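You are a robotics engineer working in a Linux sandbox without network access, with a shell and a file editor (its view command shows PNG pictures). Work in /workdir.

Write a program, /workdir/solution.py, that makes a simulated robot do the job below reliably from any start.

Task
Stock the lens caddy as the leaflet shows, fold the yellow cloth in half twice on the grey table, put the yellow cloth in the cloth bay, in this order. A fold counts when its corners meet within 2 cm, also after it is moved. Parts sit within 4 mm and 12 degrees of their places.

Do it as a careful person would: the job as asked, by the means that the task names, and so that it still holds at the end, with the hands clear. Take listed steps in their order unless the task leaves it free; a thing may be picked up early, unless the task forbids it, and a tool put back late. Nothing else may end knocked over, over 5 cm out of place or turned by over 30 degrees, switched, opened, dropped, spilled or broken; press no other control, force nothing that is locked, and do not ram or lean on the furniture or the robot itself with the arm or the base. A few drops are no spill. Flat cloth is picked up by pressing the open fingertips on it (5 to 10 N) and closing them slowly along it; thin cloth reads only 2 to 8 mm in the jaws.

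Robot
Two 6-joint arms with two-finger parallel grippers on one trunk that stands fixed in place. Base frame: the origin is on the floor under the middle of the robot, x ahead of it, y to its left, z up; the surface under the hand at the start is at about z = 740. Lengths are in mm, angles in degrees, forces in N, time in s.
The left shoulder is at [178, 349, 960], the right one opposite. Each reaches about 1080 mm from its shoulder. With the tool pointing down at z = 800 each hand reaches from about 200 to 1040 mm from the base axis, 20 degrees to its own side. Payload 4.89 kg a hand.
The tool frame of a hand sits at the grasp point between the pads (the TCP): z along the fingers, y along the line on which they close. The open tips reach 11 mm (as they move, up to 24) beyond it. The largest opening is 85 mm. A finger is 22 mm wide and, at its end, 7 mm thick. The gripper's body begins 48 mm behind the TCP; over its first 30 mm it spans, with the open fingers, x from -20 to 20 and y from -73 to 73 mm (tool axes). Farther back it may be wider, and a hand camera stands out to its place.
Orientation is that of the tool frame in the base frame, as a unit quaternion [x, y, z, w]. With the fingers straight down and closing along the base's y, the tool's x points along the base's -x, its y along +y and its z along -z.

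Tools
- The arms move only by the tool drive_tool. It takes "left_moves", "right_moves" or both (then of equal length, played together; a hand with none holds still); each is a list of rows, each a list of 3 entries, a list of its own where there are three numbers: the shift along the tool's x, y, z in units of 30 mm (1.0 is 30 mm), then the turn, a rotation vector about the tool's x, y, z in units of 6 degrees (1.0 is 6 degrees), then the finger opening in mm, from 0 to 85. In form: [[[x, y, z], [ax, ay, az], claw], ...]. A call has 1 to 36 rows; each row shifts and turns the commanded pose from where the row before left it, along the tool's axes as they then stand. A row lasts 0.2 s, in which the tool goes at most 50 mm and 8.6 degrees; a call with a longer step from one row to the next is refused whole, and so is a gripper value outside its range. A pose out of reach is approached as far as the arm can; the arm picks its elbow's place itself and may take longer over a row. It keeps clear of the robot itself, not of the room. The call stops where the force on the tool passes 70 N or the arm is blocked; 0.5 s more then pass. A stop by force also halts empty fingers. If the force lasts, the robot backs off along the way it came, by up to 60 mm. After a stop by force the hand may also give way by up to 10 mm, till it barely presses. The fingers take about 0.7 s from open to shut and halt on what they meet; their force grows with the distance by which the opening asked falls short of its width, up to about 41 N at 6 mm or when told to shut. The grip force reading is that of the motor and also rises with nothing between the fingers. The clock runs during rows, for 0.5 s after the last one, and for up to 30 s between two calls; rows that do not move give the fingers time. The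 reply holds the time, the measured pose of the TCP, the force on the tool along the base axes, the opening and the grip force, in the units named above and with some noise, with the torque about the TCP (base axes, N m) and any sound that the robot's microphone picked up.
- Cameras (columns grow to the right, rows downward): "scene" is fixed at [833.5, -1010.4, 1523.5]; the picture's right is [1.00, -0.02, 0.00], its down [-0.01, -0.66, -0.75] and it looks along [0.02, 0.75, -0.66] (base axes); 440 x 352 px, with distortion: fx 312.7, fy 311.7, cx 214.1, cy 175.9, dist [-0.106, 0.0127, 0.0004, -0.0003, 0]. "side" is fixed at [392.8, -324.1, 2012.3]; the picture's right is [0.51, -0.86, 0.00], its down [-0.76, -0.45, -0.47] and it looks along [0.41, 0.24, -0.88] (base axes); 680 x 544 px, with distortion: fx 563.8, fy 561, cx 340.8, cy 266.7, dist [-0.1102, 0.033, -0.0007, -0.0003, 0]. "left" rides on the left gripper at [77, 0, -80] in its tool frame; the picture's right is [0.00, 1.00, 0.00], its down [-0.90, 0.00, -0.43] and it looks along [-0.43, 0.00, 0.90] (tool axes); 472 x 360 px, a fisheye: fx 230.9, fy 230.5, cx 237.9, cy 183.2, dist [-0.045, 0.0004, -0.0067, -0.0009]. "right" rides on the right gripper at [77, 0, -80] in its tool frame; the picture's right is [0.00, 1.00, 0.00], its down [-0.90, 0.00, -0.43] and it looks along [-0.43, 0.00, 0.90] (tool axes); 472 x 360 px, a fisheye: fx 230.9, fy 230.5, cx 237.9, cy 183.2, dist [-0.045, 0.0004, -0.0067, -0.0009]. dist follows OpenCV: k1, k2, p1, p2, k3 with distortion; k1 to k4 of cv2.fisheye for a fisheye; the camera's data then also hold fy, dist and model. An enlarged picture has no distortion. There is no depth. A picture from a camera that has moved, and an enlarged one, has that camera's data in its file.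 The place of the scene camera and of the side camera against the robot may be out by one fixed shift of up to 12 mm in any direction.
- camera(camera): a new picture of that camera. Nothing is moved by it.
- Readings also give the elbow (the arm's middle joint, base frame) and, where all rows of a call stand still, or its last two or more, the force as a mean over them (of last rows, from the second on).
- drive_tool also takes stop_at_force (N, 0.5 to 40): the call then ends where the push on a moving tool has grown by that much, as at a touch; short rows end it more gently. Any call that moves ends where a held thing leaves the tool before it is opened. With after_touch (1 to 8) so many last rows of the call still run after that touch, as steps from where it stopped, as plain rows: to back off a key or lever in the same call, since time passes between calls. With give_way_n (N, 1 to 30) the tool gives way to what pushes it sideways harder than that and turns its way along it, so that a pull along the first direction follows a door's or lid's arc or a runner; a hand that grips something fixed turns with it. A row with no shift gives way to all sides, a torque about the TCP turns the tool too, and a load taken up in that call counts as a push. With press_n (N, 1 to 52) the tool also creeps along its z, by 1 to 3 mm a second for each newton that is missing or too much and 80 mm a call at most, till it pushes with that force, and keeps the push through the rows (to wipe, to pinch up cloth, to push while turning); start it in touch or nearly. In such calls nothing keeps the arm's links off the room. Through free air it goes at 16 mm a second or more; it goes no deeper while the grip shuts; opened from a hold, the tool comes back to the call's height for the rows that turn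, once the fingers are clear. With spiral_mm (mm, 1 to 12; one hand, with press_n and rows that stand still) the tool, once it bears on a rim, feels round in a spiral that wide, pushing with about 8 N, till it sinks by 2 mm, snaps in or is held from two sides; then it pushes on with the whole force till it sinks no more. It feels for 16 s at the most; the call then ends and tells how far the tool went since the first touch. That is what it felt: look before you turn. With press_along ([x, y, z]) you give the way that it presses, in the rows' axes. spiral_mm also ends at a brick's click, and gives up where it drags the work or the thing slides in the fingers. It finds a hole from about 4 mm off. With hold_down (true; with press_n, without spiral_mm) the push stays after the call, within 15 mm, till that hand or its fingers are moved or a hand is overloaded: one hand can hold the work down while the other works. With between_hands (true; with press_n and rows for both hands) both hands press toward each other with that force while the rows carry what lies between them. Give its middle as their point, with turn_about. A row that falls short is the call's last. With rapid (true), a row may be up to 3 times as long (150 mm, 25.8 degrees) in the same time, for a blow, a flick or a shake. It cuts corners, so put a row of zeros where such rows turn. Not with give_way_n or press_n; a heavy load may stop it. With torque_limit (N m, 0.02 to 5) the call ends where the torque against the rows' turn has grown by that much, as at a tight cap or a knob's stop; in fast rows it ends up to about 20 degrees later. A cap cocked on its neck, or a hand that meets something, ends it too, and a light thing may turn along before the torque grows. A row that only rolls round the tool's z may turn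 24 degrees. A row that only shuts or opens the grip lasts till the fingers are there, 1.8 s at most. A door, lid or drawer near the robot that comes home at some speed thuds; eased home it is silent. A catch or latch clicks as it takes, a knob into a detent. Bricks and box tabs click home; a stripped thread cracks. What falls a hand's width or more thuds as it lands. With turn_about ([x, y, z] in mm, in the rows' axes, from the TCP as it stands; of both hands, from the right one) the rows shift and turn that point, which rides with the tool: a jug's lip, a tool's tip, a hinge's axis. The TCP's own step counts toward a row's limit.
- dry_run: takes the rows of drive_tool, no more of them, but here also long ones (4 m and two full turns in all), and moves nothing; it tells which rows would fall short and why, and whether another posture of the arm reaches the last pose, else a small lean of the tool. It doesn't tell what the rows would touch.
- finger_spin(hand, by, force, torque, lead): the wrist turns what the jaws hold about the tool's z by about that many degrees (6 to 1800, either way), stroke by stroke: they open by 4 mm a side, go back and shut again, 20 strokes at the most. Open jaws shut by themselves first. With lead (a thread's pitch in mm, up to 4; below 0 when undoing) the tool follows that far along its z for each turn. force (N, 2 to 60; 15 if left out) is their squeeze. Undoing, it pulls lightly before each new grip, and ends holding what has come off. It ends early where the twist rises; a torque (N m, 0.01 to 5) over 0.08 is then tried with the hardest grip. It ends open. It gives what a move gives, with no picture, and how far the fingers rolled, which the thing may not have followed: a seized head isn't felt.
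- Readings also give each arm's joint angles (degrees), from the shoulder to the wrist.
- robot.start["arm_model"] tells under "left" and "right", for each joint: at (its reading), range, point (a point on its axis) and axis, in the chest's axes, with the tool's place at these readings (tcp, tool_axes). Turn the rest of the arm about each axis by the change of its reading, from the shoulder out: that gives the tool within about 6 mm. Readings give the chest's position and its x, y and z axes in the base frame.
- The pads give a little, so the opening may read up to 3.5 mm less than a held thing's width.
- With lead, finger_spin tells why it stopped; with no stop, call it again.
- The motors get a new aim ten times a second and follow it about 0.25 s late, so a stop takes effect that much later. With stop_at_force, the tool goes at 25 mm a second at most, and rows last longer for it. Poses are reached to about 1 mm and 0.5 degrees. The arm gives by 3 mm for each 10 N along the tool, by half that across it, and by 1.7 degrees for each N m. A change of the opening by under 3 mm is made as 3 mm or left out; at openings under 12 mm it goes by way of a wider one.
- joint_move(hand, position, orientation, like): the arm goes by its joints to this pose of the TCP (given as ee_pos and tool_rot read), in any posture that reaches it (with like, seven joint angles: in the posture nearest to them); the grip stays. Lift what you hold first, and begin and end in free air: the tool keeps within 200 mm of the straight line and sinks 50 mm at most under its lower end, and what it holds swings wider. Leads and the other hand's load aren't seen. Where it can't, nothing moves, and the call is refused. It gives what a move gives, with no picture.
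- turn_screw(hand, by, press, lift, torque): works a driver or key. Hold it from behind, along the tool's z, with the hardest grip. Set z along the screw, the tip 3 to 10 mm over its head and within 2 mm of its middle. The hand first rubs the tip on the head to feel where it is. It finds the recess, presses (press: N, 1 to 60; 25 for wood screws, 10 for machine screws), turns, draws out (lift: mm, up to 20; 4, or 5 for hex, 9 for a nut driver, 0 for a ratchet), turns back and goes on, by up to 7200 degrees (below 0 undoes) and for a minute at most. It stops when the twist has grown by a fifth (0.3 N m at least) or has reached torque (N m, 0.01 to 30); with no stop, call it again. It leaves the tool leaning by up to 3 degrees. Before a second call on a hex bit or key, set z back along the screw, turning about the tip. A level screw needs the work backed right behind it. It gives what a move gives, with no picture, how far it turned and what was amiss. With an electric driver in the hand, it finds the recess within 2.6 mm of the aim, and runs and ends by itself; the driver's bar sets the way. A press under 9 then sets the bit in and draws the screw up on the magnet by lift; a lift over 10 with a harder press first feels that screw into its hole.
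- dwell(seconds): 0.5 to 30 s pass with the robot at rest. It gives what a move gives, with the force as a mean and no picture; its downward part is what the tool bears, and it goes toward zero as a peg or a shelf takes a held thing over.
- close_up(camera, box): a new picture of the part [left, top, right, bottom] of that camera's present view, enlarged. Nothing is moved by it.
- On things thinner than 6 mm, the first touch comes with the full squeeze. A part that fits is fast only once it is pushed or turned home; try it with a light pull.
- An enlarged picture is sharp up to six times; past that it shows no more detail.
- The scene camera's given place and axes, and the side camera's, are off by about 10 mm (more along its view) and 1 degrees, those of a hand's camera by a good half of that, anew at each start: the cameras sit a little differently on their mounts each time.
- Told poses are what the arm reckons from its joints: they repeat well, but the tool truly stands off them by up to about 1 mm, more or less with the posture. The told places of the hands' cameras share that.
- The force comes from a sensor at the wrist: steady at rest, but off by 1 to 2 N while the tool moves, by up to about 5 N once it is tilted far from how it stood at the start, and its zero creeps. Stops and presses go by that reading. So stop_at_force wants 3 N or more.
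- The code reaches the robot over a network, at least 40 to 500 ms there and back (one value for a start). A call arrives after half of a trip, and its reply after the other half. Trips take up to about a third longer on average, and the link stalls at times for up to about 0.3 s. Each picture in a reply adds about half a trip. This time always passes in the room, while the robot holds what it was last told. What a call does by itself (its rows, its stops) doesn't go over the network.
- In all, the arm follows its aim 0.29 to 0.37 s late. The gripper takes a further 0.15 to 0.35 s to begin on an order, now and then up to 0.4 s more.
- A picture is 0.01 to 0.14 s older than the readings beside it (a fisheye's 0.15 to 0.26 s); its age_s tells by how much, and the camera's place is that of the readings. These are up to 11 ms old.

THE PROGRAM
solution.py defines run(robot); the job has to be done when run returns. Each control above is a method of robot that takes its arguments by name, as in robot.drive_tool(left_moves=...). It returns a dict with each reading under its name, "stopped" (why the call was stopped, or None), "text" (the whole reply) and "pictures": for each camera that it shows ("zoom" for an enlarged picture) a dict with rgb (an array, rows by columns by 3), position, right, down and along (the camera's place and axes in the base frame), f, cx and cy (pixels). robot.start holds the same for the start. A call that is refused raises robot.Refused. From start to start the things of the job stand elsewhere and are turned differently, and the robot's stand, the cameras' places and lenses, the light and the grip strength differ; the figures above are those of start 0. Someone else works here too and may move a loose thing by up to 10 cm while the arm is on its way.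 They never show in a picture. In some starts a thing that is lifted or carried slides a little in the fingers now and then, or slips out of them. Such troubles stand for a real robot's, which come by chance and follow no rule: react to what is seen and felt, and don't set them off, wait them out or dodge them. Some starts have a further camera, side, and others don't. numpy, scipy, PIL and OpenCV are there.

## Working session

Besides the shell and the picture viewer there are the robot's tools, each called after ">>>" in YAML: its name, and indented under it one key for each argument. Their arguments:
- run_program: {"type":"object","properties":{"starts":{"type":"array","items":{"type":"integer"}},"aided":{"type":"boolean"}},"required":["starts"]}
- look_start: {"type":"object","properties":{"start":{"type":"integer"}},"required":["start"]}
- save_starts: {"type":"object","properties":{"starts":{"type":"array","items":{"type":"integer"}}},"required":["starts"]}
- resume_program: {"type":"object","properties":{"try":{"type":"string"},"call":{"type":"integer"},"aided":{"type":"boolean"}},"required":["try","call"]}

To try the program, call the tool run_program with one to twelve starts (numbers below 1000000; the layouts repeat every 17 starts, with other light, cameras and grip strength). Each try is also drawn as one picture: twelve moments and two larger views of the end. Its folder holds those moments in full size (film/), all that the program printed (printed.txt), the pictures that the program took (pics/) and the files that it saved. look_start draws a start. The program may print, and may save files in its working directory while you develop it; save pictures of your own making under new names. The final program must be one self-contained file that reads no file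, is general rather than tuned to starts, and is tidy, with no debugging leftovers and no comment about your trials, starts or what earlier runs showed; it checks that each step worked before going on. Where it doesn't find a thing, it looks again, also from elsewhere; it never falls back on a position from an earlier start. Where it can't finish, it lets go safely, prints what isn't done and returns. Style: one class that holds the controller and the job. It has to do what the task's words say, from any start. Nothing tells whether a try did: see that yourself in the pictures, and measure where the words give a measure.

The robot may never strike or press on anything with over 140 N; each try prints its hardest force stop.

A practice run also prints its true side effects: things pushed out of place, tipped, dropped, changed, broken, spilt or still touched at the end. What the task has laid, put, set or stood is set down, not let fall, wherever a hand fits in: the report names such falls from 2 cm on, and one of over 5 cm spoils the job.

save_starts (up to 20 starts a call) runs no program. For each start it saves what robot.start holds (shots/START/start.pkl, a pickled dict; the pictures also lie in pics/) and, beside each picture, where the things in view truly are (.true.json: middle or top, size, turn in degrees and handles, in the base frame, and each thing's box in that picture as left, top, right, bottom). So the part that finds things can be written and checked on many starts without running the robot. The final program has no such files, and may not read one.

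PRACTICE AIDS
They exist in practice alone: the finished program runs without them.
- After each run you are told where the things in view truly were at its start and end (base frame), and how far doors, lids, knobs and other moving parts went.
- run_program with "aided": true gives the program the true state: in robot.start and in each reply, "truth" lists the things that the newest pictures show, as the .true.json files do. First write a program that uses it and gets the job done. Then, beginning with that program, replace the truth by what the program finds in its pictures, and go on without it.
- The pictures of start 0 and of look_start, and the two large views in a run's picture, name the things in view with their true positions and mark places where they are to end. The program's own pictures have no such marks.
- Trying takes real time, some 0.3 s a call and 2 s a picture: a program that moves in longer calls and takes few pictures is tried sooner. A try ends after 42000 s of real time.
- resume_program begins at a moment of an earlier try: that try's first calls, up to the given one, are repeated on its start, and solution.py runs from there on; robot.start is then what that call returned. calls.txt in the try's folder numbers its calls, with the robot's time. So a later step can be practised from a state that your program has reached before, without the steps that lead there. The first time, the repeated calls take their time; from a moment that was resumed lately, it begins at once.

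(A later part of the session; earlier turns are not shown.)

>>> run_program:
  starts: [72,73,74,75,76,77,78,79,80,81,82,83]
  aided: true

```text
start 72: the program ran to its end; ended at 1107 s after 577 calls; force stops 0; side effects: none; picture: runs/047_start72/film.png
truly, at the start (base frame, mm): lens caddy middle [705.0, 203.0, 754.0], turned -89.0 degrees; spare lens middle [494.0, 17.0, 761.0], turned -1.0 degrees; air blower middle [477.0, 405.0, 789.0], turned 8.0 degrees; wipes tin middle [457.0, 327.0, 768.0], turned 104.0 degrees; lens fluid bottle middle [596.0, -21.0, 780.0], turned 26.0 degrees; swab tube middle [589.0, 65.0, 778.0], turned 51.0 degrees; lens brush middle [448.0, 172.0, 778.0], turned -138.0 degrees; inspection torch middle [513.0, 321.0, 777.0], turned -152.0 degrees; yellow cloth middle [551.0, -170.0, 754.0], its own corners [[542.0, -52.0, 743.0], [558.0, -146.0, 741.0], [599.0, -256.0, 741.0], [588.0, -156.0, 741.0]], 30% lying open; grey table top [649.0, -105.0, 740.0], turned -90.0 degrees; cloth bay top [774.0, 203.0, 744.0], turned -89.0 degrees; leaflet middle [793.0, -475.0, 873.0], turned -90.0 degrees
truly, at the end (base frame, mm): lens caddy middle [705.0, 203.0, 754.0], turned -89.0 degrees; spare lens middle [651.0, 258.0, 765.0], turned -34.0 degrees; air blower middle [650.0, 193.0, 793.0], turned -58.0 degrees; wipes tin middle [651.0, 138.0, 772.0], turned 39.0 degrees; lens fluid bottle middle [580.0, 265.0, 784.0], turned 142.0 degrees; swab tube middle [580.0, 217.0, 782.0], turned 15.0 degrees; lens brush middle [582.0, 175.0, 782.0], turned 135.0 degrees; inspection torch middle [581.0, 135.0, 781.0], turned 137.0 degrees; yellow cloth middle [780.0, 200.0, 749.0], its own corners [[838.0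, 263.0, 745.0], [836.0, 262.0, 751.0], [837.0, 263.0, 746.0], [824.0, 264.0, 746.0]], 26% lying open; grey table top [649.0, -105.0, 740.0], turned -90.0 degrees; cloth bay top [774.0, 204.0, 744.0], turned -89.0 degrees; leaflet middle [793.0, -475.0, 873.0], turned -90.0 degrees

start 73: the program ran to its end; ended at 2293 s after 1046 calls; force stops 0; side effects: none; picture: runs/047_start73/film.png
truly, at the start (base frame, mm): lens caddy middle [845.0, 165.0, 754.0], turned -86.0 degrees; spare lens middle [634.0, -50.0, 761.0], turned 116.0 degrees; air blower middle [633.0, 120.0, 789.0], turned -175.0 degrees; wipes tin middle [638.0, 196.0, 768.0], turned -128.0 degrees; lens fluid bottle middle [604.0, 287.0, 780.0], turned 99.0 degrees; swab tube middle [777.0, 333.0, 778.0], turned -30.0 degrees; lens brush middle [624.0, 51.0, 778.0], turned 107.0 degrees; inspection torch middle [713.0, -22.0, 777.0], turned 21.0 degrees; yellow cloth middle [735.0, -210.0, 754.0], its own corners [[701.0, -98.0, 742.0], [749.0, -162.0, 741.0], [813.0, -267.0, 741.0], [758.0, -213.0, 749.0]], 24% lying open; grey table top [799.0, -155.0, 740.0], turned -90.0 degrees; cloth bay top [914.0, 170.0, 744.0], turned -86.0 degrees
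truly, at the end (base frame, mm): lens caddy middle [845.0, 165.0, 754.0], turned -86.0 degrees; spare lens middle [787.0, 217.0, 765.0], turned 79.0 degrees; air blower middle [791.0, 152.0, 793.0], turned -179.0 degrees; wipes tin middle [796.0, 98.0, 772.0], turned -174.0 degrees; lens fluid bottle middle [718.0, 221.0, 784.0], turned 68.0 degrees; swab tube middle [721.0, 172.0, 782.0], turned -84.0 degrees; lens brush middle [723.0, 129.0, 782.0], turned -142.0 degrees; inspection torch middle [803.0, 30.0, 750.0], turned 142.0 degrees; yellow cloth middle [714.0, -143.0, 742.0], its own corners [[820.0, -283.0, 741.0], [802.0, -75.0, 741.0], [610.0, -4.0, 741.0], [576.0, -250.0, 749.0]], 93% lying open; grey table top [799.0, -155.0, 740.0], turned -90.0 degrees; cloth bay top [914.0, 170.0, 744.0], turned -86.0 degrees

start 74: the program ran to its end; ended at 1272 s after 545 calls; force stops 0; side effects: none; picture: runs/047_start74/film.png
truly, at the start (base frame, mm): lens caddy middle [796.0, 157.0, 754.0], turned -172.0 degrees; spare lens middle [637.0, 132.0, 761.0], turned -7.0 degrees; air blower middle [623.0, 394.0, 789.0], turned 94.0 degrees; wipes tin middle [688.0, 397.0, 768.0], turned -44.0 degrees; lens fluid bottle middle [644.0, -67.0, 780.0], turned -44.0 degrees; swab tube middle [584.0, 309.0, 778.0], turned -124.0 degrees; lens brush middle [648.0, 236.0, 778.0], turned -86.0 degrees; inspection torch middle [809.0, 433.0, 777.0], turned 118.0 degrees; yellow cloth middle [737.0, -190.0, 755.0], its own corners [[704.0, -82.0, 742.0], [724.0, -172.0, 741.0], [808.0, -261.0, 741.0], [763.0, -157.0, 741.0]], 26% lying open; grey table top [799.0, -105.0, 740.0], turned -90.0 degrees; cloth bay top [806.0, 89.0, 744.0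], turned -172.0 degrees
truly, at the end (base frame, mm): lens caddy middle [796.0, 169.0, 754.0], turned -172.0 degrees; spare lens middle [844.0, 230.0, 765.0], turned 2.0 degrees; air blower middle [779.0, 221.0, 793.0], turned 76.0 degrees; wipes tin middle [726.0, 214.0, 772.0], turned -62.0 degrees; lens fluid bottle middle [844.0, 300.0, 784.0], turned -5.0 degrees; swab tube middle [796.0, 293.0, 782.0], turned -108.0 degrees; lens brush middle [753.0, 287.0, 782.0], turned -92.0 degrees; inspection torch middle [713.0, 282.0, 781.0], turned 103.0 degrees; yellow cloth middle [810.0, 101.0, 747.0], its own corners [[740.0, 149.0, 746.0], [741.0, 151.0, 746.0], [741.0, 152.0, 747.0], [741.0, 151.0, 745.0]], 26% lying open; grey table top [799.0, -105.0, 740.0], turned -90.0 degrees; cloth bay top [806.0, 100.0, 744.0], turned -172.0 degrees

start 75: the program ran to its end; ended at 1505 s after 760 calls; force stops 0; side effects: none; picture: runs/047_start75/film.png
truly, at the start (base frame, mm): lens caddy middle [692.0, 111.0, 754.0], turned -92.0 degrees; spare lens middle [551.0, -91.0, 761.0], turned 45.0 degrees; air blower middle [458.0, 265.0, 789.0], turned -65.0 degrees; wipes tin middle [638.0, 314.0, 768.0], turned 55.0 degrees; lens fluid bottle middle [461.0, 137.0, 780.0], turned -122.0 degrees; swab tube middle [527.0, 275.0, 778.0], turned -165.0 degrees; lens brush middle [764.0, 288.0, 778.0], turned -108.0 degrees; inspection torch middle [660.0, -79.0, 777.0], turned -178.0 degrees; yellow cloth middle [564.0, -240.0, 756.0], its own corners [[543.0, -126.0, 741.0], [549.0, -217.0, 741.0], [615.0, -322.0, 741.0], [656.0, -252.0, 741.0]], 29% lying open; grey table top [649.0, -205.0, 740.0], turned -90.0 degrees; cloth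 bay top [761.0, 109.0, 744.0], turned -92.0 degrees; leaflet middle [793.0, -575.0, 873.0], turned -90.0 degrees
truly, at the end (base frame, mm): lens caddy middle [692.0, 111.0, 754.0], turned -92.0 degrees; spare lens middle [639.0, 166.0, 765.0], turned 8.0 degrees; air blower middle [638.0, 102.0, 793.0], turned -110.0 degrees; wipes tin middle [636.0, 48.0, 772.0], turned -109.0 degrees; lens fluid bottle middle [570.0, 177.0, 784.0], turned 166.0 degrees; swab tube middle [568.0, 129.0, 782.0], turned 137.0 degrees; lens brush middle [568.0, 87.0, 782.0], turned -39.0 degrees; inspection torch middle [566.0, 46.0, 781.0], turned 137.0 degrees; yellow cloth middle [758.0, 112.0, 747.0], its own corners [[698.0, 51.0, 750.0], [699.0, 50.0, 747.0], [703.0, 48.0, 747.0], [704.0, 50.0, 745.0]], 26% lying open; grey table top [649.0, -205.0, 740.0], turned -90.0 degrees; cloth bay top [761.0, 109.0, 744.0], turned -92.0 degrees; leaflet middle [793.0, -575.0, 873.0], turned -90.0 degrees

start 76: the program ran to its end; ended at 1574 s after 812 calls; force stops 0; side effects: none; picture: runs/047_start76/film.png
truly, at the start (base frame, mm): lens caddy middle [745.0, 207.0, 754.0], turned -112.0 degrees; spare lens middle [653.0, 470.0, 761.0], turned 120.0 degrees; air blower middle [487.0, 166.0, 789.0], turned -125.0 degrees; wipes tin middle [543.0, 401.0, 768.0], turned 8.0 degrees; lens fluid bottle middle [776.0, 454.0, 780.0], turned 22.0 degrees; swab tube middle [502.0, 342.0, 778.0], turned 29.0 degrees; lens brush middle [866.0, 415.0, 778.0], turned -115.0 degrees; inspection torch middle [492.0, 289.0, 777.0], turned 46.0 degrees; yellow cloth middle [603.0, -133.0, 758.0], its own corners [[613.0, -10.0, 742.0], [615.0, -103.0, 741.0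], [648.0, -240.0, 741.0], [520.0, -163.0, 741.0]], 25% lying open; grey table top [699.0, -55.0, 740.0], turned -90.0 degrees; cloth bay top [809.0, 180.0, 744.0], turned -112.0 degrees
truly, at the end (base frame, mm): lens caddy middle [745.0, 207.0, 754.0], turned -112.0 degrees; spare lens middle [716.0, 278.0, 765.0], turned 149.0 degrees; air blower middle [691.0, 217.0, 793.0], turned -86.0 degrees; wipes tin middle [670.0, 168.0, 772.0], turned 34.0 degrees; lens fluid bottle middle [655.0, 312.0, 784.0], turned 52.0 degrees; swab tube middle [636.0, 269.0, 782.0], turned -80.0 degrees; lens brush middle [620.0, 229.0, 782.0], turned -70.0 degrees; inspection torch middle [604.0, 191.0, 781.0], turned 86.0 degrees; yellow cloth middle [621.0, -37.0, 742.0], its own corners [[488.0, -151.0, 748.0], [725.0, -161.0, 743.0], [707.0, 80.0, 741.0], [518.0, 95.0, 753.0]], 87% lying open; grey table top [699.0, -55.0, 740.0], turned -90.0 degrees; cloth bay top [809.0, 180.0, 744.0], turned -112.0 degrees

start 77: the program ran to its end; ended at 1511 s after 793 calls; force stops 0; side effects: none; picture: runs/047_start77/film.png
truly, at the start (base frame, mm): lens caddy middle [741.0, 44.0, 754.0], turned -82.0 degrees; spare lens middle [555.0, -159.0, 761.0], turned -163.0 degrees; air blower middle [729.0, 277.0, 789.0], turned -51.0 degrees; wipes tin middle [707.0, 208.0, 768.0], turned 20.0 degrees; lens fluid bottle middle [884.0, 200.0, 780.0], turned -97.0 degrees; swab tube middle [534.0, 224.0, 778.0], turned 165.0 degrees; lens brush middle [479.0, 200.0, 778.0], turned -29.0 degrees; inspection torch middle [832.0, 239.0, 777.0], turned 28.0 degrees; yellow cloth middle [624.0, -297.0, 754.0], its own corners [[562.0, -198.0, 743.0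], [619.0, -264.0, 741.0], [724.0, -345.0, 741.0], [615.0, -261.0, 762.0]], 25% lying open; grey table top [699.0, -205.0, 740.0], turned -90.0 degrees; cloth bay top [809.0, 54.0, 744.0], turned -82.0 degrees
truly, at the end (base frame, mm): lens caddy middle [740.0, 51.0, 754.0], turned -82.0 degrees; spare lens middle [678.0, 98.0, 765.0], turned 180.0 degrees; air blower middle [689.0, 33.0, 793.0], turned -84.0 degrees; wipes tin middle [695.0, -21.0, 772.0], turned -23.0 degrees; lens fluid bottle middle [608.0, 98.0, 784.0], turned 177.0 degrees; swab tube middle [615.0, 49.0, 782.0], turned 129.0 degrees; lens brush middle [620.0, 6.0, 782.0], turned -110.0 degrees; inspection torch middle [627.0, -33.0, 781.0], turned -47.0 degrees; yellow cloth middle [586.0, -256.0, 742.0], its own corners [[714.0, -383.0, 748.0], [716.0, -137.0, 742.0], [463.0, -132.0, 750.0], [477.0, -372.0, 751.0]], 97% lying open; grey table top [699.0, -205.0, 740.0], turned -90.0 degrees; cloth bay top [808.0, 61.0, 744.0], turned -82.0 degrees

start 78: the program ran to its end; ended at 972 s after 495 calls; force stops 0; side effects: none; picture: runs/047_start78/film.png
truly, at the start (base frame, mm): lens caddy middle [810.0, 168.0, 754.0], turned -91.0 degrees; spare lens middle [570.0, -39.0, 761.0], turned -64.0 degrees; air blower middle [569.0, 117.0, 789.0], turned 112.0 degrees; wipes tin middle [643.0, 316.0, 768.0], turned -83.0 degrees; lens fluid bottle middle [573.0, 295.0, 780.0], turned -93.0 degrees; swab tube middle [794.0, 305.0, 778.0], turned -14.0 degrees; lens brush middle [850.0, 316.0, 778.0], turned -38.0 degrees; inspection torch middle [705.0, 337.0, 777.0], turned 134.0 degrees; yellow cloth middle [666.0, -228.0, 755.0], its own corners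 [[668.0, -102.0, 741.0], [694.0, -197.0, 741.0], [715.0, -318.0, 741.0], [608.0, -253.0, 767.0]], 23% lying open; grey table top [749.0, -155.0, 740.0], turned -90.0 degrees; cloth bay top [879.0, 166.0, 744.0], turned -91.0 degrees
truly, at the end (base frame, mm): lens caddy middle [810.0, 168.0, 754.0], turned -91.0 degrees; spare lens middle [757.0, 225.0, 765.0], turned -98.0 degrees; air blower middle [755.0, 158.0, 793.0], turned 79.0 degrees; wipes tin middle [753.0, 105.0, 772.0], turned -140.0 degrees; lens fluid bottle middle [687.0, 234.0, 784.0], turned -8.0 degrees; swab tube middle [686.0, 186.0, 782.0], turned -75.0 degrees; lens brush middle [685.0, 143.0, 782.0], turned 28.0 degrees; inspection torch middle [684.0, 104.0, 781.0], turned 64.0 degrees; yellow cloth middle [876.0, 168.0, 748.0], its own corners [[829.0, 98.0, 745.0], [821.0, 105.0, 745.0], [816.0, 106.0, 751.0], [818.0, 110.0, 748.0]], 26% lying open; grey table top [749.0, -155.0, 740.0], turned -90.0 degrees; cloth bay top [879.0, 166.0, 744.0], turned -91.0 degrees

start 79: the program ran to its end; ended at 1010 s after 581 calls; force stops 0; side effects: none; picture: runs/047_start79/film.png
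truly, at the start (base frame, mm): lens caddy middle [810.0, 74.0, 754.0], turned 164.0 degrees; spare lens middle [598.0, -78.0, 761.0], turned -15.0 degrees; air blower middle [614.0, 99.0, 789.0], turned -22.0 degrees; wipes tin middle [591.0, 220.0, 768.0], turned 26.0 degrees; lens fluid bottle middle [780.0, 348.0, 780.0], turned -44.0 degrees; swab tube middle [570.0, 320.0, 778.0], turned 78.0 degrees; lens brush middle [842.0, 306.0, 778.0], turned -110.0 degrees; inspection torch middle [709.0, 349.0, 777.0], turned 149.0 degrees; yellow cloth middle [720.0, -227.0, 756.0], its own corners [[699.0, -112.0, 742.0], [712.0, -198.0, 741.0], [811.0, -301.0, 741.0], [659.0, -239.0, 741.0]], 26% lying open; grey table top [749.0, -155.0, 740.0], turned -90.0 degrees; cloth bay top [791.0, 8.0, 744.0], turned 164.0 degrees; leaflet middle [895.0, -526.0, 873.0], turned -89.0 degrees
truly, at the end (base frame, mm): lens caddy middle [810.0, 74.0, 754.0], turned 164.0 degrees; spare lens middle [877.0, 112.0, 765.0], turned 1.0 degrees; air blower middle [814.0, 129.0, 793.0], turned -16.0 degrees; wipes tin middle [762.0, 143.0, 772.0], turned 22.0 degrees; lens fluid bottle middle [904.0, 177.0, 784.0], turned -63.0 degrees; swab tube middle [858.0, 190.0, 782.0], turned 67.0 degrees; lens brush middle [816.0, 201.0, 782.0], turned -138.0 degrees; inspection torch middle [777.0, 212.0, 781.0], turned 138.0 degrees; yellow cloth middle [797.0, 9.0, 748.0], its own corners [[753.0, 84.0, 747.0], [753.0, 82.0, 746.0], [749.0, 82.0, 746.0], [746.0, 73.0, 748.0]], 26% lying open; grey table top [749.0, -155.0, 740.0], turned -90.0 degrees; cloth bay top [791.0, 8.0, 744.0], turned 164.0 degrees

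start 80: the program ran to its end; ended at 1413 s after 713 calls; force stops 0; side effects: none; picture: runs/047_start80/film.png
truly, at the start (base frame, mm): lens caddy middle [828.0, 34.0, 754.0], turned -146.0 degrees; spare lens middle [610.0, -14.0, 761.0], turned -55.0 degrees; air blower middle [614.0, 171.0, 789.0], turned 38.0 degrees; wipes tin middle [817.0, 260.0, 768.0], turned -158.0 degrees; lens fluid bottle middle [666.0, 324.0, 780.0], turned -62.0 degrees; swab tube middle [774.0, 315.0, 778.0], turned -155.0 degrees; lens brush middle [699.0, 277.0, 778.0], turned -174.0 degrees; inspection torch middle [840.0, 316.0, 777.0], turned 9.0 degrees; yellow cloth middle [770.0, -277.0, 756.0], its own corners [[749.0, -162.0, 742.0], [762.0, -248.0, 741.0], [861.0, -351.0, 741.0], [709.0, -289.0, 741.0]], 26% lying open; grey table top [799.0, -205.0, 740.0], turned -90.0 degrees; cloth bay top [867.0, -23.0, 744.0], turned -146.0 degrees
truly, at the end (base frame, mm): lens caddy middle [829.0, 34.0, 754.0], turned -146.0 degrees; spare lens middle [843.0, 111.0, 765.0], turned -16.0 degrees; air blower middle [790.0, 74.0, 793.0], turned 44.0 degrees; wipes tin middle [745.0, 43.0, 772.0], turned -94.0 degrees; lens fluid bottle middle [811.0, 172.0, 784.0], turned -14.0 degrees; swab tube middle [771.0, 144.0, 782.0], turned -108.0 degrees; lens brush middle [736.0, 122.0, 782.0], turned -156.0 degrees; inspection torch middle [703.0, 99.0, 781.0], turned 80.0 degrees; yellow cloth middle [868.0, -20.0, 747.0], its own corners [[785.0, -18.0, 748.0], [785.0, -7.0, 745.0], [783.0, -7.0, 749.0], [784.0, -8.0, 746.0]], 27% lying open; grey table top [799.0, -205.0, 740.0], turned -90.0 degrees; cloth bay top [868.0, -23.0, 744.0], turned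 -146.0 degrees

start 81: the program ran to its end; ended at 1245 s after 632 calls; force stops 0; side effects: none; picture: runs/047_start81/film.png
truly, at the start (base frame, mm): lens caddy middle [849.0, 214.0, 754.0], turned -86.0 degrees; spare lens middle [620.0, 156.0, 761.0], turned -5.0 degrees; air blower middle [842.0, 9.0, 789.0], turned 160.0 degrees; wipes tin middle [877.0, 406.0, 768.0], turned -119.0 degrees; lens fluid bottle middle [691.0, -8.0, 780.0], turned -122.0 degrees; swab tube middle [812.0, 375.0, 778.0], turned 122.0 degrees; lens brush middle [603.0, 360.0, 778.0], turned 131.0 degrees; inspection torch middle [570.0, 284.0, 777.0], turned 117.0 degrees; yellow cloth middle [721.0, -200.0, 753.0], its own corners [[715.0, -86.0, 742.0], [739.0, -167.0, 741.0], [782.0, -283.0, 741.0], [691.0, -196.0, 769.0]], 23% lying open; grey table top [799.0, -105.0, 740.0], turned -90.0 degrees; cloth bay top [918.0, 220.0, 744.0], turned -86.0 degrees
truly, at the end (base frame, mm): lens caddy middle [849.0, 214.0, 754.0], turned -86.0 degrees; spare lens middle [791.0, 265.0, 765.0], turned -2.0 degrees; air blower middle [796.0, 200.0, 793.0], turned 132.0 degrees; wipes tin middle [799.0, 147.0, 772.0], turned 173.0 degrees; lens fluid bottle middle [721.0, 269.0, 784.0], turned -179.0 degrees; swab tube middle [725.0, 220.0, 782.0], turned 69.0 degrees; lens brush middle [726.0, 178.0, 782.0], turned 24.0 degrees; inspection torch middle [730.0, 138.0, 781.0], turned 55.0 degrees; yellow cloth middle [924.0, 216.0, 748.0], its own corners [[974.0, 282.0, 745.0], [977.0, 281.0, 744.0], [974.0, 278.0, 753.0], [978.0, 281.0, 749.0]], 26% lying open; grey table top [799.0, -105.0, 740.0], turned -90.0 degrees; cloth bay top [918.0,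 220.0, 744.0], turned -86.0 degrees

start 82: the program ran to its end; ended at 1018 s after 458 calls; force stops 0; side effects: none; picture: runs/047_start82/film.png
truly, at the start (base frame, mm): lens caddy middle [804.0, 162.0, 754.0], turned -87.0 degrees; spare lens middle [812.0, -44.0, 761.0], turned -108.0 degrees; air blower middle [720.0, 374.0, 789.0], turned 106.0 degrees; wipes tin middle [624.0, 15.0, 768.0], turned -72.0 degrees; lens fluid bottle middle [725.0, 303.0, 780.0], turned 89.0 degrees; swab tube middle [870.0, 364.0, 778.0], turned 82.0 degrees; lens brush middle [971.0, 359.0, 778.0], turned -106.0 degrees; inspection torch middle [601.0, 266.0, 777.0], turned -4.0 degrees; yellow cloth middle [731.0, -234.0, 753.0], its own corners [[719.0, -114.0, 742.0], [738.0, -202.0, 741.0], [779.0, -333.0, 741.0], [797.0, -212.0, 742.0]], 31% lying open; grey table top [799.0, -155.0, 740.0], turned -90.0 degrees; cloth bay top [873.0, 166.0, 744.0], turned -87.0 degrees
truly, at the end (base frame, mm): lens caddy middle [804.0, 162.0, 754.0], turned -87.0 degrees; spare lens middle [747.0, 215.0, 765.0], turned -151.0 degrees; air blower middle [751.0, 150.0, 793.0], turned 17.0 degrees; wipes tin middle [754.0, 96.0, 772.0], turned -103.0 degrees; lens fluid bottle middle [677.0, 221.0, 784.0], turned 2.0 degrees; swab tube middle [680.0, 171.0, 782.0], turned 26.0 degrees; lens brush middle [681.0, 129.0, 782.0], turned -45.0 degrees; inspection torch middle [684.0, 89.0, 781.0], turned -69.0 degrees; yellow cloth middle [871.0, 161.0, 747.0], its own corners [[809.0, 222.0, 747.0], [814.0, 218.0, 749.0], [811.0, 223.0, 745.0], [812.0, 223.0, 747.0]], 24% lying open; grey table top [799.0, -155.0, 740.0], turned -90.0 degrees; cloth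 bay top [873.0, 166.0, 744.0], turned -87.0 degrees

start 83: the program ran to its end; ended at 1719 s after 843 calls; force stops 0; side effects: none; picture: runs/047_start83/film.png
truly, at the start (base frame, mm): lens caddy middle [850.0, 51.0, 754.0], turned -180.0 degrees; spare lens middle [681.0, -87.0, 761.0], turned -4.0 degrees; air blower middle [814.0, 274.0, 789.0], turned 100.0 degrees; wipes tin middle [603.0, -16.0, 768.0], turned -131.0 degrees; lens fluid bottle middle [943.0, 252.0, 780.0], turned 32.0 degrees; swab tube middle [689.0, 279.0, 778.0], turned -106.0 degrees; lens brush middle [590.0, 44.0, 778.0], turned -153.0 degrees; inspection torch middle [1009.0, 257.0, 777.0], turned 54.0 degrees; yellow cloth middle [770.0, -277.0, 756.0], its own corners [[749.0, -162.0, 742.0], [762.0, -248.0, 741.0], [861.0, -351.0, 741.0], [709.0, -289.0, 741.0]], 26% lying open; grey table top [799.0, -205.0, 740.0], turned -90.0 degrees; cloth bay top [850.0, -18.0, 744.0], turned -180.0 degrees
truly, at the end (base frame, mm): lens caddy middle [850.0, 51.0, 754.0], turned -180.0 degrees; spare lens middle [905.0, 105.0, 765.0], turned 13.0 degrees; air blower middle [841.0, 105.0, 793.0], turned 87.0 degrees; wipes tin middle [786.0, 105.0, 772.0], turned -117.0 degrees; lens fluid bottle middle [913.0, 176.0, 784.0], turned 56.0 degrees; swab tube middle [866.0, 175.0, 782.0], turned -93.0 degrees; lens brush middle [824.0, 175.0, 782.0], turned -148.0 degrees; inspection torch middle [781.0, 175.0, 781.0], turned 46.0 degrees; yellow cloth middle [658.0, -281.0, 741.0], its own corners [[786.0, -163.0, 741.0], [785.0, -405.0, 741.0], [532.0, -407.0, 740.0], [534.0, -154.0, 733.0]], 97% lying open; grey table top [799.0, -205.0, 740.0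], turned -90.0 degrees; cloth bay top [850.0, -18.0, 744.0], turned -180.0 degrees
```

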